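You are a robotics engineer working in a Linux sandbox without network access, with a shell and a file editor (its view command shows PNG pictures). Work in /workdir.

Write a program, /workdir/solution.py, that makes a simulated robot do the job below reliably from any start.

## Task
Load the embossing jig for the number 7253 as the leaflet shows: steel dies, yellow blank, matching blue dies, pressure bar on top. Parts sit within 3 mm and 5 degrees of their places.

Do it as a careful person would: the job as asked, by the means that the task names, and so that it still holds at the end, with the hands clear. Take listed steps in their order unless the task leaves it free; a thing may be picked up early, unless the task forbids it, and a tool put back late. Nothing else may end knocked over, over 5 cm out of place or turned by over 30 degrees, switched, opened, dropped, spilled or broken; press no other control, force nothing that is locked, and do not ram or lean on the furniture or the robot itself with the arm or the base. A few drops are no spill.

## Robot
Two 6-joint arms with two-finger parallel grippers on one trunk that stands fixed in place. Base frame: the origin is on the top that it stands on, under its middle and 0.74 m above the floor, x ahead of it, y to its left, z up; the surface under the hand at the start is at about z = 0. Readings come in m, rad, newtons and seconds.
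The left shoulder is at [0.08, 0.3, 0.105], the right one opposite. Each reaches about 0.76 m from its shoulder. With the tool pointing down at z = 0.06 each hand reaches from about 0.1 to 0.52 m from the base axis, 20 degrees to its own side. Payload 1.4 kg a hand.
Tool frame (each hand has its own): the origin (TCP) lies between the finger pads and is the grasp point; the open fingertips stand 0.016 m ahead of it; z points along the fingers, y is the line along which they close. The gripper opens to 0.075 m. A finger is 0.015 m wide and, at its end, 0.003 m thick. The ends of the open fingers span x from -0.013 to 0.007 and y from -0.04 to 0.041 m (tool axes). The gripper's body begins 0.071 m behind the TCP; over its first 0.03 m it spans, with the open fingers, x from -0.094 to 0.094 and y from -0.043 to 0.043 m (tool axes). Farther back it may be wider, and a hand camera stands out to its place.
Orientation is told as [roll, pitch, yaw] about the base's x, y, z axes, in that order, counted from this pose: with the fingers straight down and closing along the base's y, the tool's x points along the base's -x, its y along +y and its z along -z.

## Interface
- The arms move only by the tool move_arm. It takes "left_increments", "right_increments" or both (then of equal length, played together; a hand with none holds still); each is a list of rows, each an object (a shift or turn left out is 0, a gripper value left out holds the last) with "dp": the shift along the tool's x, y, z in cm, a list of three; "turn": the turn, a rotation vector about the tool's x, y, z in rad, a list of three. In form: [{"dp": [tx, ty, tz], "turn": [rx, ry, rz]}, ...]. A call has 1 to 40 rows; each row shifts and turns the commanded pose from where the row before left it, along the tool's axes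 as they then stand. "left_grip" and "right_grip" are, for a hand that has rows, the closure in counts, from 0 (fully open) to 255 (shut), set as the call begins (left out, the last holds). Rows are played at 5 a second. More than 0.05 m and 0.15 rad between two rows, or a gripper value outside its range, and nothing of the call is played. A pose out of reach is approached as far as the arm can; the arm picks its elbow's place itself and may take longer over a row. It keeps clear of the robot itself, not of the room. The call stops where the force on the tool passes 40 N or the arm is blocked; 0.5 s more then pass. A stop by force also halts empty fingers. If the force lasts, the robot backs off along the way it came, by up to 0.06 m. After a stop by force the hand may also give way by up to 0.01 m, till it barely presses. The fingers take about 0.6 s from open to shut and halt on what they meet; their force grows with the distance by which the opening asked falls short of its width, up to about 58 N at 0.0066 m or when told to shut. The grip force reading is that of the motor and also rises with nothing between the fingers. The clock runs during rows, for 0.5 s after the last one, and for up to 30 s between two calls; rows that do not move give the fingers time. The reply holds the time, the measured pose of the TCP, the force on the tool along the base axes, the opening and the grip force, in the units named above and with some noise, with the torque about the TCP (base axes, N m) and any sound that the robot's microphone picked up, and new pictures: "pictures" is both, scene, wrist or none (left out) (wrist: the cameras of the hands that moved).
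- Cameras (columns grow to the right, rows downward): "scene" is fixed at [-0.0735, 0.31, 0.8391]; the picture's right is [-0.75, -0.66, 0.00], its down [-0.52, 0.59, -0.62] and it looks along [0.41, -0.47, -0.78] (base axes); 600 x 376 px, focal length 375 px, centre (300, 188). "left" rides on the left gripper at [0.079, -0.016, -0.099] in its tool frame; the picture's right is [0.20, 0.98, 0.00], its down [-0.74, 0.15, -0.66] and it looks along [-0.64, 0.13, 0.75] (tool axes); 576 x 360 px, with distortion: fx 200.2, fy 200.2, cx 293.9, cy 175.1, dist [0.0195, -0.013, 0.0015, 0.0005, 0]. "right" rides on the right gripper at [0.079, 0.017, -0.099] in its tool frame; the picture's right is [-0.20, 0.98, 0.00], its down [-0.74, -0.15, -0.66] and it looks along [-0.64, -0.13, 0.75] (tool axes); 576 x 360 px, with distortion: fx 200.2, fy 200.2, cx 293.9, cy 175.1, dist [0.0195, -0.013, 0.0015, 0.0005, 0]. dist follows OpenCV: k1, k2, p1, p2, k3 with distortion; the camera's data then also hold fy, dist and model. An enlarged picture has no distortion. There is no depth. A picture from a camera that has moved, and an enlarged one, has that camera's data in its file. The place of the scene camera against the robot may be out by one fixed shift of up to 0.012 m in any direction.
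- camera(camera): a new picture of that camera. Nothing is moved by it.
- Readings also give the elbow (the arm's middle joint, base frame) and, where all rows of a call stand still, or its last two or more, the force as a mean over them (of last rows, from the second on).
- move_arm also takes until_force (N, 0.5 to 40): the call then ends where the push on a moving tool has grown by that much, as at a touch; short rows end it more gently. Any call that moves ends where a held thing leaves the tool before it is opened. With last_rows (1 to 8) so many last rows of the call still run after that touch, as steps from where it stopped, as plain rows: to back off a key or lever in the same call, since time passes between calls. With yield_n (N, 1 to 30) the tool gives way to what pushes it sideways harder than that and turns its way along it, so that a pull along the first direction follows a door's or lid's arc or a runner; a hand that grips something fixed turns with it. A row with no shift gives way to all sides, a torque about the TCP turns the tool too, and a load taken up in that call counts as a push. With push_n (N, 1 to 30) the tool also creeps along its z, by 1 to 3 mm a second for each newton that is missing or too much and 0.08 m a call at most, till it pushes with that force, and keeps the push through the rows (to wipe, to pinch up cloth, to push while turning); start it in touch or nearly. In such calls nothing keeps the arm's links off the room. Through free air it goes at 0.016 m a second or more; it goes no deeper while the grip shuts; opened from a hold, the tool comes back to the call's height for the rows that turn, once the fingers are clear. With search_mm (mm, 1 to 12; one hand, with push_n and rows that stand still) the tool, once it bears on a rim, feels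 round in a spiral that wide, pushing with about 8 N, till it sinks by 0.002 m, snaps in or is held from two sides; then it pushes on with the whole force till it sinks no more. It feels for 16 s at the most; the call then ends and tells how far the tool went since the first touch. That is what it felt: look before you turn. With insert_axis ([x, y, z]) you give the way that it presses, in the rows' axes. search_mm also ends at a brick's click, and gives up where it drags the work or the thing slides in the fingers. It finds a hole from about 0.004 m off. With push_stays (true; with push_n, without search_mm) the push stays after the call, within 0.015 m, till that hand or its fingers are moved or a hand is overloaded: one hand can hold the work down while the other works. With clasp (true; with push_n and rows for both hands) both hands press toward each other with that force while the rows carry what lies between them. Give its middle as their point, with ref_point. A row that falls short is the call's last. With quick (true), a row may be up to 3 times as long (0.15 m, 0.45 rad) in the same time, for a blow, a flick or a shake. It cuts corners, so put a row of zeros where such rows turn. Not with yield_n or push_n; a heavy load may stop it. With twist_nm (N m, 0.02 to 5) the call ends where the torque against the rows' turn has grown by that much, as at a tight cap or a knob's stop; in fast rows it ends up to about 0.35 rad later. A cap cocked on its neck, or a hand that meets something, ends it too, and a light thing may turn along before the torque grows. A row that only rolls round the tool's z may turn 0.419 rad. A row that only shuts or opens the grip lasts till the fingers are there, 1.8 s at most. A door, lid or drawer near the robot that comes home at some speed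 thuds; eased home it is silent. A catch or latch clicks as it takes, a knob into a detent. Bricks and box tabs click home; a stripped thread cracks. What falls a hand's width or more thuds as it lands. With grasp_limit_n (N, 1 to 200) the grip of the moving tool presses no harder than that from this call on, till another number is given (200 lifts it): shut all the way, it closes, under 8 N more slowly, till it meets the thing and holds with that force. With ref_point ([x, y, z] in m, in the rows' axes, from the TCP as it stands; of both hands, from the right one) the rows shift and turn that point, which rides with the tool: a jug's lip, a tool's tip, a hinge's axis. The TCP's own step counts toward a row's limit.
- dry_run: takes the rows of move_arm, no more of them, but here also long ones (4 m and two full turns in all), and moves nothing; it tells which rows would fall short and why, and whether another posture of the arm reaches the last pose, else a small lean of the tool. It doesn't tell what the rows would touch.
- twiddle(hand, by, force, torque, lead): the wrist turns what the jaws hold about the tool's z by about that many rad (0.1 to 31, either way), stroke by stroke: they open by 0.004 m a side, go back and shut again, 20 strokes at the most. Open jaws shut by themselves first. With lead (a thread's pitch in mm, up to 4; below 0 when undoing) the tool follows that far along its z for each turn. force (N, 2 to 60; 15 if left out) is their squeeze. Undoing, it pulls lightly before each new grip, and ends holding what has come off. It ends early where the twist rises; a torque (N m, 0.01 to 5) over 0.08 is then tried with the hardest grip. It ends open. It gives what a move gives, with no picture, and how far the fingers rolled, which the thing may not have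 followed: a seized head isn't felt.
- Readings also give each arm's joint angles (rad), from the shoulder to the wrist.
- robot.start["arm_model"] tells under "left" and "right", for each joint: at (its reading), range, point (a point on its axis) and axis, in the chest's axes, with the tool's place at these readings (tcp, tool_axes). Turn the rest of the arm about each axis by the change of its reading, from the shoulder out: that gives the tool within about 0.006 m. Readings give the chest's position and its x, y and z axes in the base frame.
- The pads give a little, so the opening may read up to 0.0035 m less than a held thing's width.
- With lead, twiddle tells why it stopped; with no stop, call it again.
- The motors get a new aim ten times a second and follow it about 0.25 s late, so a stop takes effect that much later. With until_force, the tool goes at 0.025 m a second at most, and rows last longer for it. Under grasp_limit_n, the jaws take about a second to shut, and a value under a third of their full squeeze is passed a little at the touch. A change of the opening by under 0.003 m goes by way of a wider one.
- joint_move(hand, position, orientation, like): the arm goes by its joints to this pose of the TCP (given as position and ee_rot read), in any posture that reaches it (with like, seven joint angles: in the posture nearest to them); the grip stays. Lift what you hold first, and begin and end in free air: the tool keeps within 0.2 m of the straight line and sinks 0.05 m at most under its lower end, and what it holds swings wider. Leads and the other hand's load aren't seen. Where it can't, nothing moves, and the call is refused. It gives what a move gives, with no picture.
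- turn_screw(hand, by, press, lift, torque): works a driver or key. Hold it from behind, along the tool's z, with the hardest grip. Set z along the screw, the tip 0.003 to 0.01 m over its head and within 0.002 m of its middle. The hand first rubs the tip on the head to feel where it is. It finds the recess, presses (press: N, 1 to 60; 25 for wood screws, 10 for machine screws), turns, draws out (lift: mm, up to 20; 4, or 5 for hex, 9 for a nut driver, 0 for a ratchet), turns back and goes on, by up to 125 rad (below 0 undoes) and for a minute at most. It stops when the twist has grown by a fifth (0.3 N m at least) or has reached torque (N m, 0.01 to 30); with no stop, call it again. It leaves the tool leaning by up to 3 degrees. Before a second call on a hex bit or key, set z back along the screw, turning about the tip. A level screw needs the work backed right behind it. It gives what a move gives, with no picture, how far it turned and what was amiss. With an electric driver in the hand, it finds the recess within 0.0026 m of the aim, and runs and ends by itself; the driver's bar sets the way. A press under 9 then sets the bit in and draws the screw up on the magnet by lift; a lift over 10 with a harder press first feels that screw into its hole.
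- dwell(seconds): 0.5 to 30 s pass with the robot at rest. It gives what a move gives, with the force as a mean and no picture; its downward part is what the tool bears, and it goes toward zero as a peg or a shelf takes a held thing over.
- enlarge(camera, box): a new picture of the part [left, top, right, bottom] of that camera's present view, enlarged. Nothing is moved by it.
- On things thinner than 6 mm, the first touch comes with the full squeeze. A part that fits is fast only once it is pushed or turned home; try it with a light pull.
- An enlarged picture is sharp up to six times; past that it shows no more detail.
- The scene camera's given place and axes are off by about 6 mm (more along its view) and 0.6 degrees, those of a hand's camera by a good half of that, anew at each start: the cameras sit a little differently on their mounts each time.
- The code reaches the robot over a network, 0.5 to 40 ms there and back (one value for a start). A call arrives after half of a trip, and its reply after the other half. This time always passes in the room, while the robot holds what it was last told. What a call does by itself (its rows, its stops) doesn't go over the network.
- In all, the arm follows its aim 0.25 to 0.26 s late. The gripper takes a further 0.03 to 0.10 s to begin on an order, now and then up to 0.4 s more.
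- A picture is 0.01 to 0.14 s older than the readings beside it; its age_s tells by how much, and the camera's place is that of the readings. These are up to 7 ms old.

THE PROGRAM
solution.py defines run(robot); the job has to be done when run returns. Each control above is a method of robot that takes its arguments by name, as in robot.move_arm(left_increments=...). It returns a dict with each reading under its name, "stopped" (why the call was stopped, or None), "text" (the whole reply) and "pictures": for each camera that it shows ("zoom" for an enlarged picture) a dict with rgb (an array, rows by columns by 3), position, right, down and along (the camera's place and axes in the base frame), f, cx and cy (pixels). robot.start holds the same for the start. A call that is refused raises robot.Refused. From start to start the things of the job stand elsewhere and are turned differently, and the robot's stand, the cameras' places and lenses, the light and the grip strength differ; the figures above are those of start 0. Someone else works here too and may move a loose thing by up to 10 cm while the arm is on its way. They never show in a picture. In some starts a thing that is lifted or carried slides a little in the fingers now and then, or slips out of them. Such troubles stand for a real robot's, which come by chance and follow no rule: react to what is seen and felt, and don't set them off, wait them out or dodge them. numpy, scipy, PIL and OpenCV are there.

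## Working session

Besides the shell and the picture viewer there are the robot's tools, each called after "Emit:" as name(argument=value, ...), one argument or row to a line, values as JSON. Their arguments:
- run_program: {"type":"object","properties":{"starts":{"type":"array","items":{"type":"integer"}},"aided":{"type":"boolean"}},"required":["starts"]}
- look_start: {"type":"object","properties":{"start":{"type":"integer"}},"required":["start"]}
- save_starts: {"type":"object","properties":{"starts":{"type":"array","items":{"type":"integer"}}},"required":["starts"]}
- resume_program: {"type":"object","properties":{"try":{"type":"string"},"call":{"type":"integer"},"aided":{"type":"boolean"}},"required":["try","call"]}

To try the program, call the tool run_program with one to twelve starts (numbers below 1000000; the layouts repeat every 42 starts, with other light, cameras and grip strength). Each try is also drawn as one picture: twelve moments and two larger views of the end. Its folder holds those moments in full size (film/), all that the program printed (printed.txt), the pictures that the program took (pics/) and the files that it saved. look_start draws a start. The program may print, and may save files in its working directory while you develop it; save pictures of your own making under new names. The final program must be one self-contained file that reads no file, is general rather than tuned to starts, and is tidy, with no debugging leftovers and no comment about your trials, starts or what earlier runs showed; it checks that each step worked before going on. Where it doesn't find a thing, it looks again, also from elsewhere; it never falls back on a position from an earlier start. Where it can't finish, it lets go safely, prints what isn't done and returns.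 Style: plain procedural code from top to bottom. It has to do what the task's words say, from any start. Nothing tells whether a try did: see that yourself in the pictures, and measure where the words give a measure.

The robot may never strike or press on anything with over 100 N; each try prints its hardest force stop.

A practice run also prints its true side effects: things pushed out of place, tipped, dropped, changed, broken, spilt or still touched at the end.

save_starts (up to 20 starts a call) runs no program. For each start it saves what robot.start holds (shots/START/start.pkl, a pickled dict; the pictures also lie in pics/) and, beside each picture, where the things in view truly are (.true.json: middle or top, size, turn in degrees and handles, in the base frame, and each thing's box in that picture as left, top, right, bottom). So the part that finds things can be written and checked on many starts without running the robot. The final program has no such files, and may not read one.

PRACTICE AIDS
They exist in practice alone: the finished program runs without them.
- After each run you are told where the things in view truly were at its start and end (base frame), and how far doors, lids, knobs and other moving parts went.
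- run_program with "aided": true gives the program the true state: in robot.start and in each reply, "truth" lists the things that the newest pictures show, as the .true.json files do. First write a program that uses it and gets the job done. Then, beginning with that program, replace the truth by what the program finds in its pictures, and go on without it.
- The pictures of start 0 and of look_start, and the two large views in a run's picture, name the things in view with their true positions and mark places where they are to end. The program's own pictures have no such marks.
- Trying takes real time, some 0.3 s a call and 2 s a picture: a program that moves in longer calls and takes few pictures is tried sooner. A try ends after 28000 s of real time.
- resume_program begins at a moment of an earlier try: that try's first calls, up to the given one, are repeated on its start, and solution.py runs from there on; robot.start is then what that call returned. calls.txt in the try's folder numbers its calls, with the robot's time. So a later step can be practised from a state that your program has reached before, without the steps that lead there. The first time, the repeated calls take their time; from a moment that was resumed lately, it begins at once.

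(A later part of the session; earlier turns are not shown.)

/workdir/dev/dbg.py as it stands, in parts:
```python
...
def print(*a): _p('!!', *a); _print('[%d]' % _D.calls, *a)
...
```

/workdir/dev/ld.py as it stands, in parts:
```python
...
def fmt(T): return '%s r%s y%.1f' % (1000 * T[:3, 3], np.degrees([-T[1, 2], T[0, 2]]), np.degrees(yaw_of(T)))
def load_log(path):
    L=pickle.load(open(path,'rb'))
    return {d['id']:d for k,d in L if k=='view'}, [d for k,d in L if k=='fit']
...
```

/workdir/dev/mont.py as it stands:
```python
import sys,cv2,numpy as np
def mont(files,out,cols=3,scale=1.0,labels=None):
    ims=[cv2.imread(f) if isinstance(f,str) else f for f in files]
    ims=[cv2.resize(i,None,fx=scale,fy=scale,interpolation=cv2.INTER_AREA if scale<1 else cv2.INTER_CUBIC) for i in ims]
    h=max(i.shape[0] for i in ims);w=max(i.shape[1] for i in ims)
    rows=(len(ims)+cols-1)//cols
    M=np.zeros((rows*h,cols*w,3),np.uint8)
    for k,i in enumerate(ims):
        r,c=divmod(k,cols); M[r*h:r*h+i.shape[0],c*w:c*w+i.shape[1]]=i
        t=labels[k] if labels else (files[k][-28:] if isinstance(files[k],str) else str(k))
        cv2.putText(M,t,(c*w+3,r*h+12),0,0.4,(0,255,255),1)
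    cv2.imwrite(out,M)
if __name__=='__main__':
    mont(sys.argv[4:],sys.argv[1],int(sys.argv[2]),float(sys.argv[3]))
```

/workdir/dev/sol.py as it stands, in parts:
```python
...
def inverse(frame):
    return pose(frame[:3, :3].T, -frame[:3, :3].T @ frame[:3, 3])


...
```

```bash
cd /workdir/runs; sed -n '/LOAD blank/,$p' 020_start5/dbg.txt | cut -c1-190 | head -40; echo ...; sed -n '/LOAD blank/,$p' 020_start5/dbg.txt | cut -c1-190 | tail -32
```

```text
[338  527] === LOAD blank call 338
[339  528] GRASP blank left cost 0.4 span 45 z-axis [ -0.  -17.4 -98.5] at [461.8 135.8  18. ] r[-0.  0.] y20.8
[341  532]  sight [476.  117.5  18. ] r[-0.  0.] y21.3 TRUE[475 113 z18 y-69 t0] tool [ -5.1 106.9  81.4] q0.95
[343  534]  sight [475.  117.1  17.5] r[-0.  0.] y21.0 TRUE[475 113 z18 y-69 t0] tool [ 1.  54.  49.1] q0.95
[349  539]  sight [475.2 117.7  17.3] r[-0.  0.] y21.1 TRUE[475 113 z18 y-69 t0] tool [-0.2 52.8 30.4] q0.95
[354  543]  sight [475.6 117.5  16.9] r[-0.  0.] y21.1 TRUE[475 113 z18 y-69 t0] tool [-0.4 53.5 12. ] q0.95
[356  544]  sight [475.6 117.8  16.8] r[-0.  0.] y21.1 TRUE[475 113 z18 y-69 t0] tool [ 0.2 52.9  9.7] q0.95
[359  550]  held [-51.2   0.3  17.1] [ 15.8   0.3 179. ] w44.0
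[362  556]  both z [82.1 84.4] rel [ 3.   4.5 51.3] r[-0.7  1.2] y0.4 q 0.85 0.94 Fz 0 in [-51.7   0.3  17.1] TRUE[346 -30 z85 y-90 t0]
[367  561]  both z [74.8 74.6] rel [ 0.6 -0.  42.7] r[ 0.1 -0.7] y0.2 q 0.93 0.95 Fz -1 in [-52.    0.2  17.1] TRUE[344 -33 z75 y-90 t2]
[374  569]  both z [58.1 68. ] rel [ 1.2 -4.4 31. ] r[-2.8 -1.7] y-0.2 q 0.89 1.00 Fz 2 in [-54.5   0.1  15.5] TRUE[346 -37 z60 y-90 t3]
[377  573]  both z [68.8 82.9] rel [ 2.4 -5.7 43.9] r[-4.  -1.9] y-0.2 q 0.85 0.99 Fz -2 in [-54.5   0.1  15.5] TRUE[347 -38 z72 y-91 t3]
[382  578]  both z [59.4 56.4] rel [ 0.3  0.7 25.9] r[ 0.9 -0.5] y0.0 q 0.92 1.00 Fz 0 in [-54.6   0.2  15.6] TRUE[345 -31 z59 y-90 t1]
[385  581]  both z [53.4 50.1] rel [-0.6  0.9 19.7] r[ 0.9 -0.4] y0.0 q 0.82 0.98 Fz 0 in [-54.6   0.2  15.6] TRUE[344 -31 z53 y-90 t1]
[391  589]  both z [42.8 46.2] rel [-0.3 -0.4 12.5] r[-1. -1.] y-0.1 q 0.88 0.97 Fz 2 in [-54.6   0.1  14.7] TRUE[344 -31 z46 y-90 t1]
[395  595]  both z [57.6 60.8] rel [ 0.7  0.3 27.2] r[-0.9 -0.6] y-0.2 q 0.94 1.00 Fz -1 in [-54.7   0.1  14.8] TRUE[345 -31 z61 y-90 t1]
[402  604]  both z [40.5 41.7] rel [-0.1 -0.4  9.1] r[-0.3 -0.4] y0.0 q 0.85 0.98 Fz 1 in [-54.7   0.1  13.9] TRUE[344 -31 z44 y-90 t0]
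[408  610]  both z [51.3 50.9] rel [-1.1  1.7 19.1] r[ 0.1 -0.4] y-0.2 q 0.85 0.96 Fz -0 in [-54.8   0.1  14. ] TRUE[343 -29 z54 y-90 t0]
[414  618]  both z [39.8 43.2] rel [ 0.5 -0.1  9.5] r[-1.  -0.6] y-0.2 q 0.83 0.98 Fz -0 in [-54.8   0.1  13.7] TRUE[345 -31 z43 y-90 t1]
[419  624]  both z [54.2 53.4] rel [ 1.7 -0.1 21.8] r[ 0.2 -0.6] y0.1 q 0.92 0.97 Fz 0 in [-54.8   0.   14.1] TRUE[346 -31 z56 y-90 t1]
[425  632]  both z [37.1 37.7] rel [-0.6 -0.6  5.4] r[-0.2 -1.1] y0.3 q 0.89 0.95 Fz 1 in [-54.8   0.   13.1] TRUE[344 -31 z40 y-90 t0]
[429  638]  both z [37.  36.6] rel [-0.5  0.2  4.8] r[ 0.1 -1.2] y0.2 q 0.89 0.97 Fz 8 in [-54.8  -0.   13.1] TRUE[344 -31 z39 y-90 t0]
[435  648]  both z [36.9 36.5] rel [-0.5 -0.   4.7] r[ 0.1 -1.4] y-0.0 q 0.89 0.96 Fz 9 in [-54.8  -0.   13.2] TRUE[344 -31 z39 y-90 t0]
[441  657]  both z [36.9 37.4] rel [-0.5 -0.1  5.1] r[-0.1 -1.2] y-0.1 q 0.87 0.92 Fz 7 in [-54.8  -0.   13. ] TRUE[344 -31 z39 y-90 t0]
[442  658] !! The blank sticks on the pins.
[446  664]  both z [84.8 86.2] rel [-0.2 -2.6 53.5] r[-0.4  0.7] y-0.1 q 0.91 1.00 Fz 0 in [-54.7   0.   13.5] TRUE[344 -33 z89 y-90 t0]
[451  669]  both z [73.3 72.3] rel [ 0.2  0.3 40.8] r[0.3 0.1] y0.2 q 0.92 1.00 Fz -0 in [-54.7   0.   13.7] TRUE[344 -30 z75 y-90 t1]
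[457  675]  both z [57.6 58.6] rel [-0.2  0.8 26.1] r[-0.3 -0.7] y-0.2 q 0.92 0.98 Fz 0 in [-54.8  -0.   13.5] TRUE[344 -30 z61 y-90 t1]
[461  679]  both z [54.4 53.2] rel [-0.2  1.2 21.8] r[ 0.3 -1.1] y-0.1 q 0.94 0.99 Fz 1 in [-54.7  -0.   13.7] TRUE[344 -30 z56 y-90 t0]
[468  687]  both z [38.  40.2] rel [-0.3  0.2  7.1] r[-0.6 -0.8] y0.0 q 0.89 0.98 Fz 0 in [-54.8  -0.   13. ] TRUE[344 -31 z41 y-90 t0]
[473  695]  both z [36.3 38.5] rel [-0.4  0.3  5.4] r[-0.6 -0.9] y0.0 q 0.89 0.98 Fz 7 in [-54.8  -0.   12.9] TRUE[344 -31 z39 y-90 t0]
[478  702]  both z [36.3 37.4] rel [-0.5 -0.2  4.8] r[-0.3 -0.9] y0.1 q 0.90 0.97 Fz 7 in [-54.8  -0.1  12.9] TRUE[344 -31 z39 y-90 t0]
[483  710]  both z [36.4 37.3] rel [-0.6 -0.   4.8] r[-0.3 -0.8] y0.1 q 0.90 0.96 Fz 8 in [-54.8  -0.   12.8] TRUE[344 -31 z39 y-90 t0]
[484  712] !! The blank sticks on the pins.
[488  718]  both z [82.6 83.6] rel [-0.2 -0.5 51.1] r[-0.3  1.4] y0.1 q 0.86 1.00 Fz -0 in [-54.6  -0.   13.4] TRUE[343 -31 z86 y-90 t1]
[491  721]  both z [74.2 73.1] rel [ 1.1  1.3 41.6] r[0.3 1.1] y0.4 q 0.89 1.00 Fz 0 in [-54.7   0.   13.5] TRUE[345 -29 z76 y-90 t1]
[497  728]  both z [59. 60.] rel [ 0.3  0.5 27.5] r[-0.3 -0.7] y-0.0 q 0.94 1.00 Fz 0 in [-54.8  -0.   13.5] TRUE[344 -31 z62 y-90 t1]
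[502  733]  both z [54.6 54.2] rel [-0.1  0.3 22.4] r[ 0.1 -0.7] y-0.0 q 0.93 1.00 Fz -0 in [-54.8  -0.1  13.5] TRUE[344 -31 z57 y-90 t1]
[509  741]  both z [39.5 39.6] rel [ 0.1 -0.4  7.5] r[-0.  -0.7] y-0.1 q 0.87 0.98 Fz -0 in [-54.8  -0.   12.9] TRUE[344 -31 z42 y-90 t1]
[514  749]  both z [37.1 36.4] rel [-0.2 -0.1  4.8] r[ 0.2 -1.1] y-0.2 q 0.90 0.97 Fz 8 in [-54.9  -0.1  12.8] TRUE[344 -31 z39 y-90 t0]
...
[773 1099]  both z [36.  34.7] rel [-0.3 -0.   3.4] r[ 0.4 -0.8] y0.2 q 0.92 0.98 Fz 7 in [-54.9  -0.3   9.7] TRUE[344 -31 z37 y-90 t1]
[774 1101] !! The blank sticks on the pins.
[778 1109]  both z [83.1 84.1] rel [-0.1 -0.9 51.6] r[-0.3  0.9] y0.2 q 0.89 1.00 Fz 0 in [-54.9  -0.2  10.3] TRUE[343 -32 z87 y-90 t1]
[783 1114]  both z [74.4 74.6] rel [ 1.5  1.1 42.5] r[-0.  -0.3] y0.2 q 0.89 1.00 Fz 0 in [-54.9  -0.2  10.2] TRUE[345 -30 z77 y-90 t0]
[789 1124]  both z [60.6 61.3] rel [ 0.2  0.5 29. ] r[-0.2 -0.6] y-0.1 q 0.91 1.00 Fz -0 in [-54.9  -0.2  10.3] TRUE[344 -31 z64 y-90 t1]
[794 1133]  both z [54.4 54.6] rel [ 0.1  0.1 22.5] r[-0.1 -0.4] y-0.0 q 0.92 1.00 Fz -0 in [-54.9  -0.2  10.2] TRUE[344 -31 z57 y-90 t0]
[800 1147]  both z [39.8 39.9] rel [-0.1 -0.   7.9] r[-0.  -0.6] y-0.1 q 0.87 0.98 Fz 1 in [-54.9  -0.2   9.6] TRUE[344 -31 z41 y-90 t0]
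[805 1161]  both z [36.3 35.5] rel [-0.3  0.   3.9] r[ 0.2 -1.3] y0.0 q 0.89 0.97 Fz 8 in [-54.9  -0.3   9.6] TRUE[344 -31 z38 y-90 t0]
[811 1180]  both z [35.8 36.2] rel [-0.4  0.   4. ] r[-0.1 -0.9] y0.2 q 0.93 0.98 Fz 9 in [-54.9  -0.2   9.6] TRUE[344 -31 z39 y-90 t0]
[817 1198]  both z [35.8 36.6] rel [-0.5  0.1  4.2] r[-0.2 -0.8] y0.1 q 0.91 0.98 Fz 9 in [-54.9  -0.3   9.6] TRUE[344 -31 z39 y-90 t0]
[818 1201] !! The blank sticks on the pins.
[822 1211]  both z [82.6 83.6] rel [ 0.4 -1.4 51.1] r[-0.3  1.1] y0.1 q 0.88 0.99 Fz 1 in [-54.9  -0.2  10.3] TRUE[344 -32 z86 y-90 t1]
[825 1215]  both z [73.9 71.8] rel [ 0.7  1.5 40.9] r[0.6 1. ] y0.3 q 0.90 1.00 Fz 0 in [-54.9  -0.2  10.3] TRUE[344 -29 z75 y-90 t1]
[831 1225]  both z [59.3 60.9] rel [ 0.   1.2 28.1] r[-0.5 -0.7] y-0.0 q 0.91 1.00 Fz 0 in [-54.9  -0.2  10.2] TRUE[344 -30 z63 y-90 t1]
[836 1231]  both z [53.4 53.1] rel [ 0.1  0.7 21.2] r[ 0.1 -0.3] y-0.0 q 0.84 1.00 Fz -0 in [-54.9  -0.2  10.2] TRUE[344 -30 z56 y-90 t1]
[842 1241]  both z [38.7 41.7] rel [-0.1  0.   8.2] r[-0.9 -0.9] y-0.1 q 0.87 0.98 Fz 0 in [-54.9  -0.2   9.2] TRUE[344 -31 z41 y-90 t1]
[846 1248]  both z [57.7 59.6] rel [ 1.2  0.2 26.7] r[-0.5 -0.8] y0.1 q 0.91 1.00 Fz -0 in [-54.9  -0.3   9.6] TRUE[345 -31 z61 y-90 t1]
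[854 1261]  both z [37.8 37.7] rel [-0.3 -0.6  5.8] r[ 0.  -0.6] y0.0 q 0.90 0.98 Fz -0 in [-54.9  -0.3   9.3] TRUE[344 -31 z40 y-90 t0]
[859 1273]  both z [36.2 34.7] rel [-0.3 -0.   3.4] r[ 0.4 -1. ] y0.0 q 0.92 0.98 Fz 6 in [-54.9  -0.2   9.3] TRUE[344 -31 z38 y-90 t0]
[865 1286]  both z [36.1 34.6] rel [-0.4 -0.1  3.4] r[ 0.4 -0.9] y0.0 q 0.93 0.97 Fz 9 in [-55.   -0.2   9.3] TRUE[344 -31 z37 y-90 t1]
[871 1300]  both z [36.  33.8] rel [-0.4 -0.2  2.9] r[ 0.7 -0.8] y0.1 q 0.92 0.98 Fz 9 in [-54.9  -0.2   9.4] TRUE[344 -31 z37 y-90 t1]
[876 1310] SEATED blank [-0.7 -0.2  1.8] r[-0.5 -0.6] y0.2 q0.97 jig [346.1 -30.    5.7] r[0.1 1.1] y-90.4 TRUE[345 -30 z0 y-90 t0]
[876 1310] === LOAD blue 7 call 876
[877 1312] GRASP blue 7 left cost 0.4 span 32 z-axis [  0.   17.4 -98.5] at [225.3 -44.5   0. ] r[-0.  0.] y-77.9
[879 1317]  sight [229.3 -56.9   3.1] r[-0.  0.] y-77.4 TRUE[229 -54 z0 y-77 t0] tool [-13.2  -6.   52.7] q0.84
[884 1322]  sight [230.5 -56.6   2.6] r[-0.  0.] y-77.2 TRUE[229 -54 z0 y-77 t0] tool [-0.2 -4.2 36.5] q0.76
[889 1326]  sight [231.1 -56.1   2.3] r[-0.  0.] y-77.1 TRUE[229 -54 z0 y-77 t0] tool [-0.6 -4.5 20.2] q0.74
[892 1330]  held [-1.1  0.2 20.5] [ -17.1   -0.1 -179. ] w30.8
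[895 1337]  both z [62.7 63.1] rel [ 0.1 -0.9 29.9] r[-0.4  0.7] y-0.2 q 0.77 0.68 Fz 0 in [-0.7 -0.1 20. ] TRUE[345 45 z66 y-91 t1]
[901 1344]  both z [53.2 53. ] rel [ 0.1 -0.5 20.1] r[ 0.3 -0.2] y-0.1 q 0.79 0.67 Fz -0 in [-0.8 -0.  20. ] TRUE[345 45 z57 y-90 t0]
[901 1344] BUDGET
[901 1344] end
```

```bash
cd /workdir/runs; sed -n '/LOAD steel 3/,$p' 020_start7/dbg.txt | cut -c1-190 | head -24; cat ../dev/show.py
```

```text
[230  386] === LOAD steel 3 call 230
[232  389] GRASP steel 3 left cost 3.0 span 32 z-axis [ 20.8  -0.  -97.8] at [541.3  15.8   0. ] r[-0.  0.] y-12.9
[234  395]  sight [543.3  15.8  -4.1] r[-0.  0.] y-13.1 TRUE[544 15 z0 y-12 t0] tool [-6.9 -1.1 79.4] q0.90
[239  400]  sight [543.6  15.7  -3.3] r[-0.  0.] y-13.2 TRUE[544 15 z0 y-12 t0] tool [-4.3 -1.7 30.2] q0.82
[242  403]  sight [543.2  16.2  -3.6] r[-0.  0.] y-13.1 TRUE[544 15 z0 y-12 t0] tool [-1.8 -2.  25.2] q0.84
[244  405]  sight [543.4  16.1  -3.5] r[-0.  0.] y-13.1 TRUE[544 15 z0 y-12 t0] tool [-2.1 -1.9 22.9] q0.81
[247  410] !! The steel 3 cannot be made out in the fingers.
[251  421] !! The steel 3 cannot be made out in the fingers.
[255  429] !! The steel 3 cannot be made out in the fingers.
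[259  438] !! The steel 3 cannot be made out in the fingers.
[263  446] !! The steel 3 cannot be made out in the fingers.
[267  454] !! The steel 3 cannot be made out in the fingers.
[271  463] !! The steel 3 cannot be made out in the fingers.
[275  472] !! The steel 3 cannot be made out in the fingers.
[279  480] !! The steel 3 cannot be made out in the fingers.
[283  489] !! The steel 3 cannot be made out in the fingers.
[287  499] !! The steel 3 cannot be made out in the fingers.
[291  508] !! The steel 3 cannot be made out in the fingers.
[295  517] !! The steel 3 cannot be made out in the fingers.
[299  525] !! The steel 3 cannot be made out in the fingers.
[303  534] !! The steel 3 cannot be made out in the fingers.
[324  570] !! Not done: steel 3, blank, blue 7, blue 2, blue 5, blue 3, bar.
[324  570] end
from ld import *
from mont import mont
import sys
# show.py cols scale run:start:view[:name] ...
ims=[];lab=[];cache={}
for a in sys.argv[3:]:
    r,s,i,*n=a.split(':')
    if (r,s) not in cache: cache[r,s]=load_log(f'../runs/{r}_start{s}/log.pkl')
    V,F=cache[r,s]; i=int(i)
    while i not in V: i-=1
    fs=[f for f in F if i in f['views'] and (not n or f['name'].startswith(n[0]))]
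    v=view(V[i]); sc=float(sys.argv[2])
    if fs:
        last=[f for f in fs if f['name']==fs[-1]['name'] and f['by']==fs[-1]['by']]
        f=max(last,key=lambda f:f['quality']) if last[-1]['by']!='identify' else last[-1]
        v.pose=f['poses'][f['views'].index(i)]
        ims.append(draw(v,f['name'],f['pose'],f['riders'],scale=sc)); lab.append(f"{r}:{s}:{i} {f['name']} q{f['quality']:.2f} {f['by']}")
    else: ims.append(draw(v,scale=sc)); lab.append(f'{r}:{s}:{i}')
mont(ims,'o1.png',int(sys.argv[1]),1,lab)
```

```bash
cd /workdir/dev; python3 show.py 2 1 020:7:244 020:7:247 020:7:250 020:7:251; python3 - <<'E'
from ld import *
V,F=load_log('../runs/020_start7/log.pkl')
for f in F:
    if 244<=f['views'][0]<=251: print(f['views'],f['name'],f['by'],'%.2f'%f['quality'],fmt(inverse(V[f['views'][0]]['tool'])@f['pose']),V[f['views'][0]]['width'])
E
```

```text
[244] steel 3 sight 0.81 [-1.9  2.7 22.9] r[12.3 -0.2] y-90.0 0.0525
[247] steel 3 see_held 0.25 [-4.3 -0.7 27.4] r[0.1 1.3] y-90.2 0.0264
[247] steel 3 see_held 0.13 [-10.7   0.   20.7] r[-0.   1.9] y-90.0 0.0264
[247] steel 3 see_held 0.19 [ 1.7 -0.7 27.8] r[0.1 1.7] y-90.1 0.0264
[247] steel 3 see_held 0.21 [-4.8 -0.6 28.1] r[0.1 1.4] y-90.2 0.0264
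[247] steel 3 see_held 0.19 [-4.9 -0.5 28. ] r[0.1 3.3] y-90.0 0.0264
[247] steel 3 see_held 0.25 [-3.  -1.  26.3] r[ 0.1 -0.7] y-90.2 0.0264
[247] steel 3 see_held 0.19 [-9.4 -0.2 24.3] r[ 0.  17.7] y-90.1 0.0264
[247] steel 3 see_held 0.07 [ 3.7 -0.  21.6] r[  0.  -17.3] y-90.0 0.0264
[247] steel 3 see_held 0.26 [-12.2  -0.4  21.7] r[ 0.1 29.1] y-90.2 0.0264
[247] steel 3 see_held 0.09 [ 9.5 -0.1 21.5] r[  0.  -28.1] y-90.0 0.0264
[251] steel 3 see_held 0.18 [-4.1 -0.6 27.4] r[0.1 1. ] y-90.1 0.0264
[251] steel 3 see_held 0.13 [-10.3   0.   20.1] r[-0.   2.8] y-90.0 0.0264
[251] steel 3 see_held 0.13 [ 2.3 -0.6 27.2] r[0.1 1.7] y-90.2 0.0264
[251] steel 3 see_held 0.18 [-4.7 -0.4 28.1] r[0.1 1. ] y-90.1 0.0264
[251] steel 3 see_held 0.20 [-5.3 -0.3 28.6] r[0.1 3.4] y-90.1 0.0264
[251] steel 3 see_held 0.24 [-2.7 -1.1 26.1] r[ 0.1 -1.4] y-90.3 0.0264
[251] steel 3 see_held 0.20 [-9.2 -0.3 23.8] r[ 0.  18.4] y-90.1 0.0264
[251] steel 3 see_held 0.09 [ 3.8 -0.  21.8] r[  0.  -16.3] y-90.0 0.0264
[251] steel 3 see_held 0.24 [-12.2  -0.5  22.5] r[ 0.1 27.7] y-90.1 0.0264
[251] steel 3 see_held 0.10 [11.4  0.  20.3] r[ -0.  -28.4] y-90.0 0.0264
```

View /workdir/dev/o1.png

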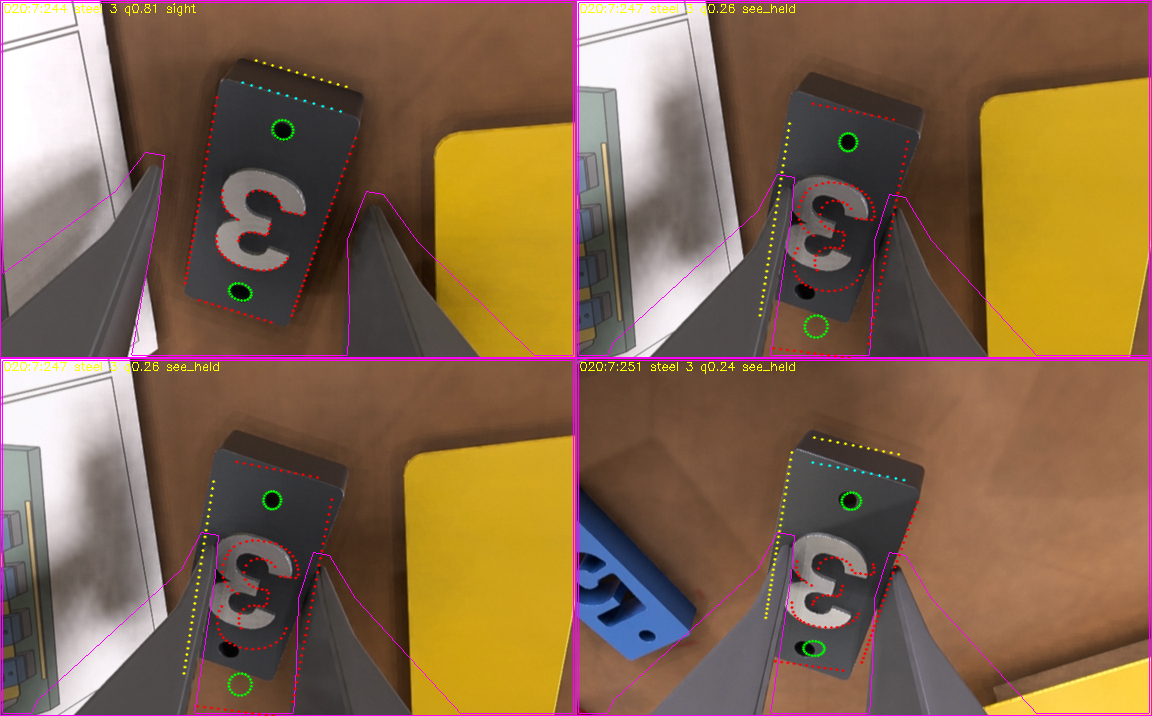

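```bash
cd /workdir/runs; sed -n '/LOAD blank/,$p' 020_start17/dbg.txt | cut -c1-190 | head -44; echo; sed -n '/LOAD steel 5/,$p' 020_start10/dbg.txt | cut -c1-190 | head -24
```

```text
[349  533] === LOAD blank call 349
[350  534] GRASP blank left cost 3.0 span 45 z-axis [-20.8   0.  -97.8] at [600.  187.4  18. ] r[-0.  0.] y154.6
[352  538]  sight [601.6 194.2  18.5] r[-0.  0.] y154.9 TRUE[601 192 z18 y-115 t0] tool [15.8 74.1 80.7] q0.99
[354  540]  sight [602.1 196.1  19.3] r[-0.  0.] y155.2 TRUE[601 192 z18 y-115 t0] tool [10.1 56.2 35.7] q0.99
[358  543]  sight [603.2 197.6  19.1] r[-0.  0.] y155.2 TRUE[601 192 z18 y-115 t0] tool [ 3.2 55.  16.2] q1.00
[361  545]  sight [603.2 198.5  19.3] r[-0.  0.] y155.3 TRUE[601 192 z18 y-115 t0] tool [ 1.3 52.4  6.7] q1.00
[364  549]  held [-51.5   0.    4.8] [  -1.1  -18.8 -178.3] w42.9
[367  558]  both z [91.1 92.6] rel [-2.7  1.1 59.8] r[ -0.4 -12.1] y0.2 q 0.98 1.00 Fz -0 in [-51.4  -0.2   5. ] TRUE[338 275 z88 y118 t13]
[374  565]  both z [79.1 81.5] rel [ 0.2  1.1 48.3] r[ -0.6 -12.2] y0.4 q 0.94 1.00 Fz -0 in [-51.3  -0.1   5. ] TRUE[339 276 z76 y118 t13]
[381  573]  both z [58.7 58.7] rel [-0.1  1.  26.7] r[  0.  -11.5] y0.0 q 0.79 0.99 Fz 1 in [-51.4  -0.2   5.1] TRUE[339 276 z57 y118 t13]
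[384  577]  both z [56.2 55. ] rel [-0.5  1.3 23.6] r[  0.3 -11.8] y-0.1 q 0.78 0.99 Fz 0 in [-51.4  -0.2   4.9] TRUE[339 276 z54 y118 t13]
[390  583]  both z [42.9 43.7] rel [-0.8  0.1 11.3] r[ -0.2 -12.4] y-0.1 q 0.75 0.99 Fz 1 in [-51.4  -0.1   4.9] TRUE[339 275 z41 y118 t14]
[394  587]  both z [57.3 57. ] rel [ 0.1 -0.2 25.2] r[  0.1 -12.1] y-0.0 q 0.78 0.99 Fz -0 in [-51.4  -0.2   5.1] TRUE[340 275 z55 y118 t14]
[400  594]  both z [43.4 42.8] rel [ 1.  -0.3 11.1] r[  0.2 -12.6] y-0.1 q 0.70 1.00 Fz 1 in [-51.4  -0.1   4.9] TRUE[341 275 z41 y118 t14]
[404  599]  both z [58.  57.9] rel [ 0.6  0.6 25.9] r[  0.  -12.8] y-0.1 q 0.79 1.00 Fz 0 in [-51.4  -0.2   5.2] TRUE[340 276 z56 y117 t14]
[411  608]  both z [42.  43.8] rel [ 0.2  1.3 10.9] r[ -0.5 -12.9] y0.0 q 0.72 0.99 Fz 1 in [-51.3  -0.1   5. ] TRUE[339 277 z41 y118 t14]
[414  612]  both z [56.3 58.9] rel [-0.1  1.5 25.6] r[ -0.7 -13.1] y0.1 q 0.77 1.00 Fz -1 in [-51.4  -0.1   5.2] TRUE[339 277 z56 y118 t14]
[420  619]  both z [44.3 42.3] rel [ 1.1 -0.3 11.3] r[  0.6 -12.5] y0.3 q 0.70 0.99 Fz -0 in [-51.4  -0.1   4.9] TRUE[341 275 z41 y118 t14]
[424  624]  both z [59.  58.2] rel [ 0.8  0.  26.6] r[  0.3 -13.1] y0.2 q 0.79 1.00 Fz -0 in [-51.4  -0.2   5.2] TRUE[340 276 z56 y118 t14]
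[431  631]  both z [41.5 41.7] rel [-0.7 -0.5  9.6] r[ -0.2 -13. ] y-0.6 q 0.72 0.99 Fz -1 in [-51.4  -0.1   5. ] TRUE[339 275 z39 y117 t14]
[434  635]  both z [56.8 57.5] rel [-0.2  0.4 25.1] r[ -0.4 -13.1] y-0.9 q 0.79 1.00 Fz -1 in [-51.4  -0.1   5.2] TRUE[339 275 z55 y117 t14]
[440  643]  both z [43.6 42.7] rel [ 1.5  0.6 11.1] r[  0.3 -13.1] y0.2 q 0.68 0.99 Fz -0 in [-51.4  -0.1   5. ] TRUE[341 276 z41 y118 t14]
[444  647]  both z [57.3 57.1] rel [ 0.3  0.8 25.2] r[  0.1 -13. ] y0.3 q 0.77 0.99 Fz 0 in [-51.4  -0.1   5.2] TRUE[339 276 z55 y118 t14]
[450  654]  both z [42.9 43.2] rel [-1.7 -0.  11.1] r[ -0.1 -13.4] y-0.1 q 0.73 0.99 Fz 1 in [-51.3  -0.1   5. ] TRUE[338 275 z41 y118 t14]
[454  659]  both z [58.5 60. ] rel [-0.9  1.7 27.3] r[ -0.5 -13.5] y-0.1 q 0.77 0.99 Fz -1 in [-51.4  -0.1   5.3] TRUE[338 276 z58 y117 t14]
[461  669]  both z [42.4 44.7] rel [ 1.4  1.7 11.5] r[ -0.7 -13.5] y-0.0 q 0.70 0.98 Fz 2 in [-51.4  -0.1   5. ] TRUE[340 277 z41 y117 t14]
[464  673]  both z [55.4 57.8] rel [ 2.7  1.5 24.6] r[ -0.7 -13.5] y0.2 q 0.78 0.96 Fz -2 in [-51.4  -0.1   5.2] TRUE[341 278 z54 y118 t14]
[469  679]  both z [45.  41.7] rel [-1.4  0.6 11.3] r[  0.9 -13.1] y-0.1 q 0.76 0.99 Fz 0 in [-51.3  -0.1   5.1] TRUE[338 275 z40 y118 t14]
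[470  681] !! The blank does not find its way over the pins.
[474  687]  both z [92.2 91.2] rel [-0.2  0.6 59.7] r[  0.3 -14.1] y-0.0 q 0.94 1.00 Fz -0 in [-51.3  -0.1   5.2] TRUE[339 275 z85 y117 t14]
[481  693]  both z [79.4 78.8] rel [-0.5  1.1 47.1] r[  0.1 -13. ] y-0.2 q 0.92 0.91 Fz 1 in [-51.3  -0.1   5.2] TRUE[339 276 z74 y117 t13]
[488  700]  both z [60.6 60.5] rel [ 0.4  0.2 28.5] r[  0.  -12.8] y-0.0 q 0.76 1.00 Fz 1 in [-51.4  -0.1   5.3] TRUE[340 276 z59 y118 t14]
[491  703]  both z [57.5 57.4] rel [-0.   0.7 25.4] r[  0.  -12.9] y0.1 q 0.76 1.00 Fz -0 in [-51.4  -0.1   5.3] TRUE[339 276 z56 y118 t14]
[497  710]  both z [45.1 45. ] rel [ 1.7 -0.4 13. ] r[  0.  -13.3] y0.0 q 0.80 1.00 Fz 0 in [-51.3  -0.1   5.1] TRUE[341 276 z43 y118 t14]
[502  715]  both z [57.9 57.8] rel [ 0.8  0.  25.8] r[  0.1 -13.5] y0.1 q 0.77 0.99 Fz 1 in [-51.4  -0.1   5.3] TRUE[340 276 z56 y118 t14]
[508  722]  both z [42.5 42.5] rel [-0.6  0.3 10.5] r[ -0.1 -13.5] y-0.4 q 0.74 0.99 Fz -1 in [-51.3  -0.1   5.1] TRUE[339 276 z40 y117 t14]
[512  729]  both z [56.8 57.6] rel [-0.2  0.8 25.2] r[ -0.3 -13.7] y-0.3 q 0.76 0.99 Fz 0 in [-51.4  -0.1   5.3] TRUE[339 276 z55 y117 t14]
[518  736]  both z [43.5 43.9] rel [ 1.3  1.7 11.7] r[ -0.1 -13.9] y0.1 q 0.69 0.98 Fz 0 in [-51.3  -0.1   5.1] TRUE[340 277 z42 y118 t15]
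[522  742]  both z [57.7 56.9] rel [ 1.4  1.  25.3] r[  0.4 -13.2] y0.4 q 0.76 1.00 Fz 0 in [-51.4  -0.1   5.3] TRUE[340 277 z55 y118 t14]
[528  750]  both z [45.6 43.7] rel [-1.4 -0.6 12.6] r[  0.4 -13.9] y-0.5 q 0.74 0.99 Fz 1 in [-51.3  -0.    5.1] TRUE[339 274 z41 y117 t15]
[532  755]  both z [59.3 58.2] rel [-0.4 -0.4 26.7] r[  0.2 -14. ] y-0.4 q 0.78 1.00 Fz -1 in [-51.4  -0.1   5.4] TRUE[339 275 z56 y117 t15]
[539  762]  both z [43.2 43. ] rel [ 0.7 -0.6 11.1] r[  0.1 -13.5] y0.1 q 0.74 0.99 Fz -0 in [-51.3  -0.    5.1] TRUE[341 275 z41 y118 t14]
[543  767]  both z [58.8 59.4] rel [ 2.1 -0.1 27.1] r[ -0.2 -13.9] y0.1 q 0.78 0.97 Fz 0 in [-51.4  -0.1   5.3] TRUE[341 276 z57 y118 t15]
[550  775]  both z [44.6 44.5] rel [ 1.9  0.7 12.5] r[  0.1 -14. ] y0.1 q 0.78 1.00 Fz 1 in [-51.3  -0.1   5. ] TRUE[341 277 z42 y118 t15]

[198  327] === LOAD steel 5 call 198
[199  328] GRASP steel 5 left cost 0.0 span 32 z-axis [   0.    0. -100.] at [354.3 500.4   0. ] r[-0.  0.] y120.6
[201  333]  sight [349.3 498.1  -0.1] r[-0.  0.] y120.5 TRUE[356 497 z0 y120 t0] tool [-0.2 -4.2 60. ] q0.88
[207  338]  sight [349.4 498.4  -0.2] r[-0.  0.] y120.4 TRUE[356 497 z0 y120 t0] tool [-0.2  1.4 39.6] q0.89
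[212  341]  sight [349.6 498.2  -0.2] r[-0.  0.] y120.4 TRUE[356 497 z0 y120 t0] tool [ 0.3  2.1 19.1] q0.89
[215  346]  held [-2.4  0.2 18. ] [   0.1   -0.2 -180. ] w31.4
[216  348] MOVE stopped in row 11 (left hand): the held thing left the tool; the commanded pose is now the measured one ['stopped in row 11 (left hand): the held thing left the tool; the com
[216  348] !! The left arm was stopped: stopped in row 11 (left hand): the held thing left the tool; the commanded pose is now the measured one.
[217  349] !! The steel 5 has slipped out of the fingers.
[221  356]  NEAR left steel 5 none TRUE[359 468 z0 y-1 t90] q0.13
[226  363]  NEAR scene steel 5 none TRUE[359 468 z0 y-1 t90] q0.18
[234  379]  NEAR left steel 5 none TRUE[359 468 z0 y-1 t90] q0.14
[240  388]  NEAR left steel 5 none TRUE[359 468 z0 y-1 t90] q0.19
[265  427]  NEAR scene steel 5 none TRUE[359 468 z0 y-1 t90] q0.39
[275  446]  NEAR left steel 5 none TRUE[359 468 z0 y-1 t90] q0.12
[281  455]  NEAR left steel 5 none TRUE[359 468 z0 y-1 t90] q0.13
[286  463]  NEAR left steel 5 none TRUE[359 468 z0 y-1 t90] q0.12
[303  492]  NEAR scene steel 5 none TRUE[359 468 z0 y-1 t90] q0.37
[310  509]  NEAR left steel 5 none TRUE[359 468 z0 y-1 t90] q0.13
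[316  519]  NEAR left steel 5 none TRUE[359 468 z0 y-1 t90] q0.20
[322  528]  NEAR left steel 5 none TRUE[359 468 z0 y-1 t90] q0.16
[342  559]  NEAR scene steel 5 none TRUE[359 468 z0 y-1 t90] q0.38
[343  561] !! The steel 5 is nowhere to be seen.
[348  568]  NEAR scene steel 5 none TRUE[359 468 z0 y-1 t90] q0.37
```

```bash
cd /workdir/runs; sed -n '/LOAD steel 5/,/LOAD blank/p' 020_start3/dbg.txt | cut -c1-200 | grep -v both; for s in 0 1; do sed -n '/LOAD bar/,$p' 020_start$s/dbg.txt | cut -c1-200 | tail -14; done
```

```text
[193  355] === LOAD steel 5 call 193
[195  361] GRASP steel 5 left cost 0.4 span 32 z-axis [ -0.  -17.4 -98.5] at [350.  182.9   0. ] r[-0.  0.] y-14.9
[198  369]  sight [355.3 178.8  -1.8] r[-0.  0.] y-15.5 TRUE[357 180 z0 y-15 t0] tool [-7.5  5.4 61.9] q0.90
[205  375]  sight [355.3 180.5  -1.2] r[-0.  0.] y-15.2 TRUE[357 180 z0 y-15 t0] tool [ 1.1  2.  35.9] q0.88
[210  379]  sight [355.5 181.8  -1. ] r[-0.  0.] y-15.0 TRUE[357 180 z0 y-15 t0] tool [-0.   2.4 20.2] q0.80
[213  385] !! The steel 5 has slipped out of the fingers.
[217  392]  NEAR left steel 5 [352.6 182.3  -0.9] r[0.2 0.1] y-14.5 tilt 0 TRUE[353 180 z0 y-15 t0] q0.91
[218  393] GRASP steel 5 left cost 0.0 span 32 z-axis [   0.    0. -100.] at [352.6 182.3  -0.9] r[0.2 0.1] y-14.5
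[220  396]  sight [351.7 180.6  -1.2] r[-0.  0.] y-15.1 TRUE[353 180 z0 y-15 t0] tool [ 1.1  4.  61.4] q0.84
[226  401]  sight [351.4 180.8  -1. ] r[-0.  0.] y-15.1 TRUE[353 180 z0 y-15 t0] tool [ 0.6  1.5 37.2] q0.85
[231  406]  sight [351.1 180.7  -0.9] r[-0.  0.] y-15.1 TRUE[353 180 z0 y-15 t0] tool [ 0.9  2.3 20. ] q0.84
[234  410] !! The steel 5 has slipped out of the fingers.
[238  417]  NEAR left steel 5 [349.9 182.2  -0.1] r[0.4 0.2] y-15.9 tilt 0 TRUE[351 181 z0 y-16 t0] q0.90
[239  418] GRASP steel 5 left cost 1.5 span 32 z-axis [ -0.  -34.2 -94. ] at [349.9 182.2  -0.1] r[0.4 0.2] y-15.9
[241  420]  sight [349.9 183.2   0. ] r[-0.  0.] y-15.7 TRUE[351 181 z0 y-16 t0] tool [-0.4  5.  59.2] q0.88
[247  425]  sight [349.2 182.9  -0.5] r[-0.  0.] y-15.8 TRUE[351 181 z0 y-16 t0] tool [ 0.7  5.8 37.3] q0.76
[252  429]  sight [348.6 182.1  -0.5] r[-0.  0.] y-16.1 TRUE[351 181 z0 y-16 t0] tool [ 1.7  5.7 19.9] q0.85
[254  430]  sight [348.4 181.7  -0.5] r[-0.  0.] y-16.2 TRUE[351 181 z0 y-16 t0] tool [ 1.3  5.6 18.6] q0.85
[257  435]  held [-1.   0.6 21.5] [ -30.     0.4 -177.4] w31.1
[283  471] SEATED steel 5 [0.3 0.9 0.3] r[ 0.8 -0.4] y-0.1 q0.81 jig [250.9 -62.3   5.1] r[-0.4  0. ] y-15.2 TRUE[249 -62 z0 y-15 t0]
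[283  471] === LOAD steel 3 call 283
[284  472] GRASP steel 3 left cost 0.4 span 32 z-axis [ -0.  -17.4 -98.5] at [291.  291.3   0. ] r[-0.  0.] y21.1
[286  475]  sight [294.1 292.6   1.2] r[-0.  0.] y21.0 TRUE[297 290 z0 y21 t0] tool [ 0.1  1.8 62.6] q0.86
[293  480]  sight [293.6 291.1   0.8] r[-0.  0.] y20.9 TRUE[297 290 z0 y21 t0] tool [ 1.6  4.3 36.6] q0.86
[298  483]  sight [293.3 290.9   0.7] r[-0.  0.] y20.9 TRUE[297 290 z0 y21 t0] tool [-0.5  4.5 19.3] q0.85
[301  488] !! The steel 3 has slipped out of the fingers.
[305  494]  NEAR left steel 3 [290.  287.   -0.5] r[0.1 0.2] y10.7 tilt 0 TRUE[292 286 z0 y11 t0] q0.83
[306  495] GRASP steel 3 left cost 1.5 span 32 z-axis [ -0.  -34.2 -94. ] at [290.  287.   -0.5] r[0.1 0.2] y10.7
[308  498]  sight [289.2 287.7   0.2] r[-0.  0.] y10.9 TRUE[292 286 z0 y11 t0] tool [-0.5  4.9 58.6] q0.87
[314  502]  sight [288.8 287.4   0.1] r[-0.  0.] y10.9 TRUE[292 286 z0 y11 t0] tool [ 1.1  5.5 35.5] q0.88
[319  505]  sight [288.3 286.8   0.1] r[-0.  0.] y10.8 TRUE[292 286 z0 y11 t0] tool [-0.6  5.9 17.2] q0.82
[322  510]  held [ 0.4  0.3 18.1] [ -31.8   -0.2 -177.2] w31.6
[323  512] MOVE stopped in row 13 (left hand): the held thing left the tool; the commanded pose is now the measured one ['stopped in row 13 (left hand): the held thing left the tool; the commanded pos
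[323  512] !! The left arm was stopped: stopped in row 13 (left hand): the held thing left the tool; the commanded pose is now the measured one.
[324  513] !! The steel 3 has slipped out of the fingers.
[329  522]  NEAR left steel 3 none TRUE[353 212 z0 y-3 t0] q0.26
[335  532]  NEAR scene steel 3 none TRUE[353 212 z0 y-3 t0] q0.10
[337  535] GRASP steel 3 left cost 1.5 span 32 z-axis [ -0.  -34.2 -94. ] at [353.3 216.8   0. ] r[-0.  0.] y-3.1
[339  538]  sight [351.2 214.1  -0.6] r[-0.  0.] y-3.2 TRUE[353 212 z0 y-3 t0] tool [ 1.   9.2 59.7] q0.93
[345  542]  sight [350.2 212.6  -1.1] r[-0.  0.] y-3.6 TRUE[353 212 z0 y-3 t0] tool [ 0.8  6.6 36.9] q0.83
[350  546]  sight [350.  213.5  -0.9] r[-0.  0.] y-3.5 TRUE[353 212 z0 y-3 t0] tool [ 1.5  4.2 18.9] q0.91
[353  550]  held [ 2.3  0.3 18.7] [ -31.4   -0.  -177.1] w31.4
[376  585] SEATED steel 3 [-0.2  0.4  0.3] r[ 0.5 -0.4] y0.1 q0.80 jig [251.6 -61.4   4.7] r[-0.1  0.1] y-15.3 TRUE[249 -62 z0 y-15 t0]
[376  585] === LOAD blank call 376
[576  852]  sight [ 484.4 -236.2   -2.7] r[-0.  0.] y29.3 TRUE[486 -231 z0 y119 t0] tool [ 0.3 -1.  21.1] q0.97
[578  853]  sight [ 484.7 -237.1   -2.8] r[-0.  0.] y29.3 TRUE[486 -231 z0 y119 t0] tool [ 0.  -0.1 18.6] q0.98
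[583  859]  held [ 0.9 -0.3 18.6] [ 16.2   0.1 179.2] w17.8
[588  868]  both z [75.8 75.6] rel [-3.   4.5 28.7] r[0.1 0.8] y-0.5 q 0.88 0.99 Fz -4 in [ 2.6 -0.3 20.7] TRUE[248 -109 z79 y-140 t1]
[593  874]  both z [73.3 72.4] rel [-1.2  1.4 25.8] r[0.2 0.5] y-0.0 q 0.89 0.99 Fz -4 in [ 2.5 -0.3 20.7] TRUE[249 -105 z77 y-139 t1]
[601  883]  both z [57.3 58. ] rel [-0.2 -0.  10.6] r[-0.2  0.3] y0.1 q 0.90 0.99 Fz -4 in [ 2.6 -0.3 20.6] TRUE[249 -104 z62 y-139 t1]
[607  893]  both z [46.4 46.5] rel [-0.3 17.  -0.6] r[-0.  0.] y0.1 q 0.85 0.77 Fz -1 in [19.8 -0.4 17.7] TRUE[249 -104 z52 y-139 t0]
[612  902] !! The bar does not sit in its place.
[617  907]  NEAR scene bar [ 234.3 -109.7   63.4] r[-0.5 -0.1] y129.5 tilt 0 TRUE[249 -104 z52 y-139 t0] q0.86
[618  907] GRASP bar right cost 0.4 span 18 z-axis [ -0.  -17.4 -98.5] at [ 234.3 -109.7   63.4] r[-0.5 -0.1] y129.5
[620  910]  sight [ 249.6 -108.7   49.9] r[-1.8  1.3] y130.1 TRUE[249 -104 z52 y-139 t0] tool [  9.4 119.   99.9] q0.70
[622  912] SEATED bar [-0.6  1.1 -1.9] r[2.  0.8] y-0.3 q0.74 jig [ 249.9 -107.7    4.9] r[-0.   0.3] y-139.6 TRUE[249 -104 z0 y-140 t0]
[623  916] !! The jig is loaded.
[623  916] end
[639  938]  both z [75.7 75.2] rel [ 0.2 -3.  28.4] r[0.1 0.3] y0.0 q 0.91 0.98 Fz -4 in [12.7 -0.1 12.1] TRUE[325 -22 z79 y71 t1]
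[648  947]  both z [60.6 59.5] rel [-0.  -4.3 13.1] r[0.3 0.1] y0.1 q 0.85 0.99 Fz -4 in [12.5 -0.1 12.2] TRUE[324 -24 z64 y71 t1]
[656  968]  both z [47.9 48.4] rel [  0.1 -22.1   1.2] r[-0.1  0.2] y0.1 q 0.88 0.80 Fz 2 in [28.1 -0.2  3.9] TRUE[324 -24 z51 y71 t1]
[659  977] !! The bar does not sit in its place.
[661  980] !! No hand can take the bar where it lies.
[664  984]  NEAR right bar [350.1  46.2  46.9] r[0.3 4.6] y160.6 tilt 5 TRUE[325 -24 z52 y71 t0] q0.68
[666  989] GRASP bar left cost 7.4 span 18 z-axis [  0.   17.4 -98.5] at [350.1  46.2  46.9] r[0.3 4.6] y160.6
[669  996] !! The bar does not lie where it was seen.
[672 1000]  NEAR left bar [326.4 -13.1  51.9] r[-1.5  1. ] y159.8 tilt 2 TRUE[325 -24 z52 y71 t0] q0.67
[675 1007] GRASP bar right cost 0.4 span 18 z-axis [ -0.  -17.4 -98.5] at [326.4 -13.1  51.9] r[-1.5  1. ] y159.8
[677 1012]  sight [322.8 -30.6  55.6] r[-1.2 -1.3] y160.9 TRUE[325 -24 z52 y71 t0] tool [ 0.3 88.5 89.3] q0.73
[679 1015] SEATED bar [-0.   6.5  4.3] r[0.4 2.5] y-0.1 q0.74 jig [324.6 -24.4   4.4] r[-0.   0.7] y-109.0 TRUE[324 -24 z0 y-109 t0]
[680 1019] !! The jig is loaded.
[680 1019] end
```

```bash
cd /workdir/dev; python3 show.py 3 0.8 020:10:219 020:10:220 020:10:221 020:10:226 020:10:234 020:10:265; sed -n '/LOAD blue 7/,/LOAD blue 2/p' ../runs/020_start0/dbg.txt | cut -c1-220 | head -12; grep -n -B8 -A3 'blocked' ../runs/020_start0/dbg.txt | cut -c1-200 | head -30
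```

```text
[357  549] === LOAD blue 7 call 357
[360  557] GRASP blue 7 right cost 2.0 span 68 z-axis [   0.    0. -100.] at [ 171.7 -339.6    0. ] r[-0.  0.] y46.0
[361  561] MOVE stopped in row 32 (right hand): the arm was blocked (arm near the robot's body); the commanded pose is now the measured one ["stopped in row 32 (right hand): the arm was blocked (arm near the robot's body
[361  561] !! The right arm was stopped: stopped in row 32 (right hand): the arm was blocked (arm near the robot's body); the commanded pose is now the measured one.
[363  564] dry right hand would fall short: row 20 (row 20: the arm would meet the robot's body; short by 0.079 m and 0.0 rad; no clear posture reaches the last pose from here; it does with the tool turned by [0.367
[364  564] GRASP blue 7 right cost 2.2 span 68 z-axis [-17.4   0.  -98.5] at [ 171.7 -339.6    0. ] r[-0.  0.] y46.0
[366  567]  sight [ 185.3 -331.5    1. ] r[-0.  0.] y47.0 TRUE[187 -326 z0 y47 t0] tool [-15.7   3.3  60.1] q0.70
[372  572]  sight [ 186.  -331.7    0.9] r[-0.  0.] y46.6 TRUE[187 -326 z0 y47 t0] tool [-0.7  0.3 37.6] q0.62
[377  576]  sight [ 185.6 -331.8    0.9] r[-0.  0.] y46.9 TRUE[187 -326 z0 y47 t0] tool [ 0.  0. 20.] q0.60
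[380  581]  held [-3.5  0.2 19.5] [ 0.3 -9.2 -0.5] w66.6
[383  592]  held [-3.6  0.2 19.5] [ 0.3 -9.3 -0.5] w66.6
[393  603]  aside
82-[335  523]  both z [74.4 74.6] rel [-1.5  1.7 42.5] r[-0.  -0.9] y-0.1 q 0.95 1.00 Fz 0 in [-51.9   0.1  15.7] TRUE[248 -102 z78 y-140 t0]
83-[342  531]  both z [56.7 55.2] rel [-0.1 -0.2 24. ] r[ 0.4 -0.4] y0.2 q 0.98 1.00 Fz -0 in [-52.2   0.2  16. ] TRUE[248 -104 z59 y-139 t0]
84-[345  534]  both z [53.6 51.9] rel [-0.  -0.2 20.7] r[ 0.5 -0.5] y0.0 q 0.97 0.99 Fz 1 in [-52.2   0.1  15.9] TRUE[248 -104 z56 y-139 t0]
85-[349  539]  both z [38.2 37.1] rel [-0.4 -0.4  5.7] r[ 0.3 -1.1] y-0.2 q 0.94 0.98 Fz 0 in [-52.2   0.2  15.9] TRUE[248 -104 z41 y-140 t1]
86-[352  543]  both z [32.6 32.8] rel [-0.2 -0.3  0.7] r[-0.1 -1.3] y-0.2 q 0.89 0.99 Fz 2 in [-52.2   0.2  15.8] TRUE[248 -104 z36 y-140 t0]
87-[357  549] SEATED blank [-0.4 -0.4  0.7] r[-0.1 -1.1] y0.2 q0.99 jig [ 252.3 -107.7    6.1] r[-0.1  0.1] y-139.7 TRUE[249 -104 z0 y-140 t0]
88-[357  549] === LOAD blue 7 call 357
89-[360  557] GRASP blue 7 right cost 2.0 span 68 z-axis [   0.    0. -100.] at [ 171.7 -339.6    0. ] r[-0.  0.] y46.0
90:[361  561] MOVE stopped in row 32 (right hand): the arm was blocked (arm near the robot's body); the commanded pose is now the measured one ["stopped in row 32 (right hand): the arm was blocked (ar
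91:[361  561] !! The right arm was stopped: stopped in row 32 (right hand): the arm was blocked (arm near the robot's body); the commanded pose is now the measured one.
92-[363  564] dry right hand would fall short: row 20 (row 20: the arm would meet the robot's body; short by 0.079 m and 0.0 rad; no clear posture reaches the last pose from here; it does with the too
93-[364  564] GRASP blue 7 right cost 2.2 span 68 z-axis [-17.4   0.  -98.5] at [ 171.7 -339.6    0. ] r[-0.  0.] y46.0
94-[366  567]  sight [ 185.3 -331.5    1. ] r[-0.  0.] y47.0 TRUE[187 -326 z0 y47 t0] tool [-15.7   3.3  60.1] q0.70
```

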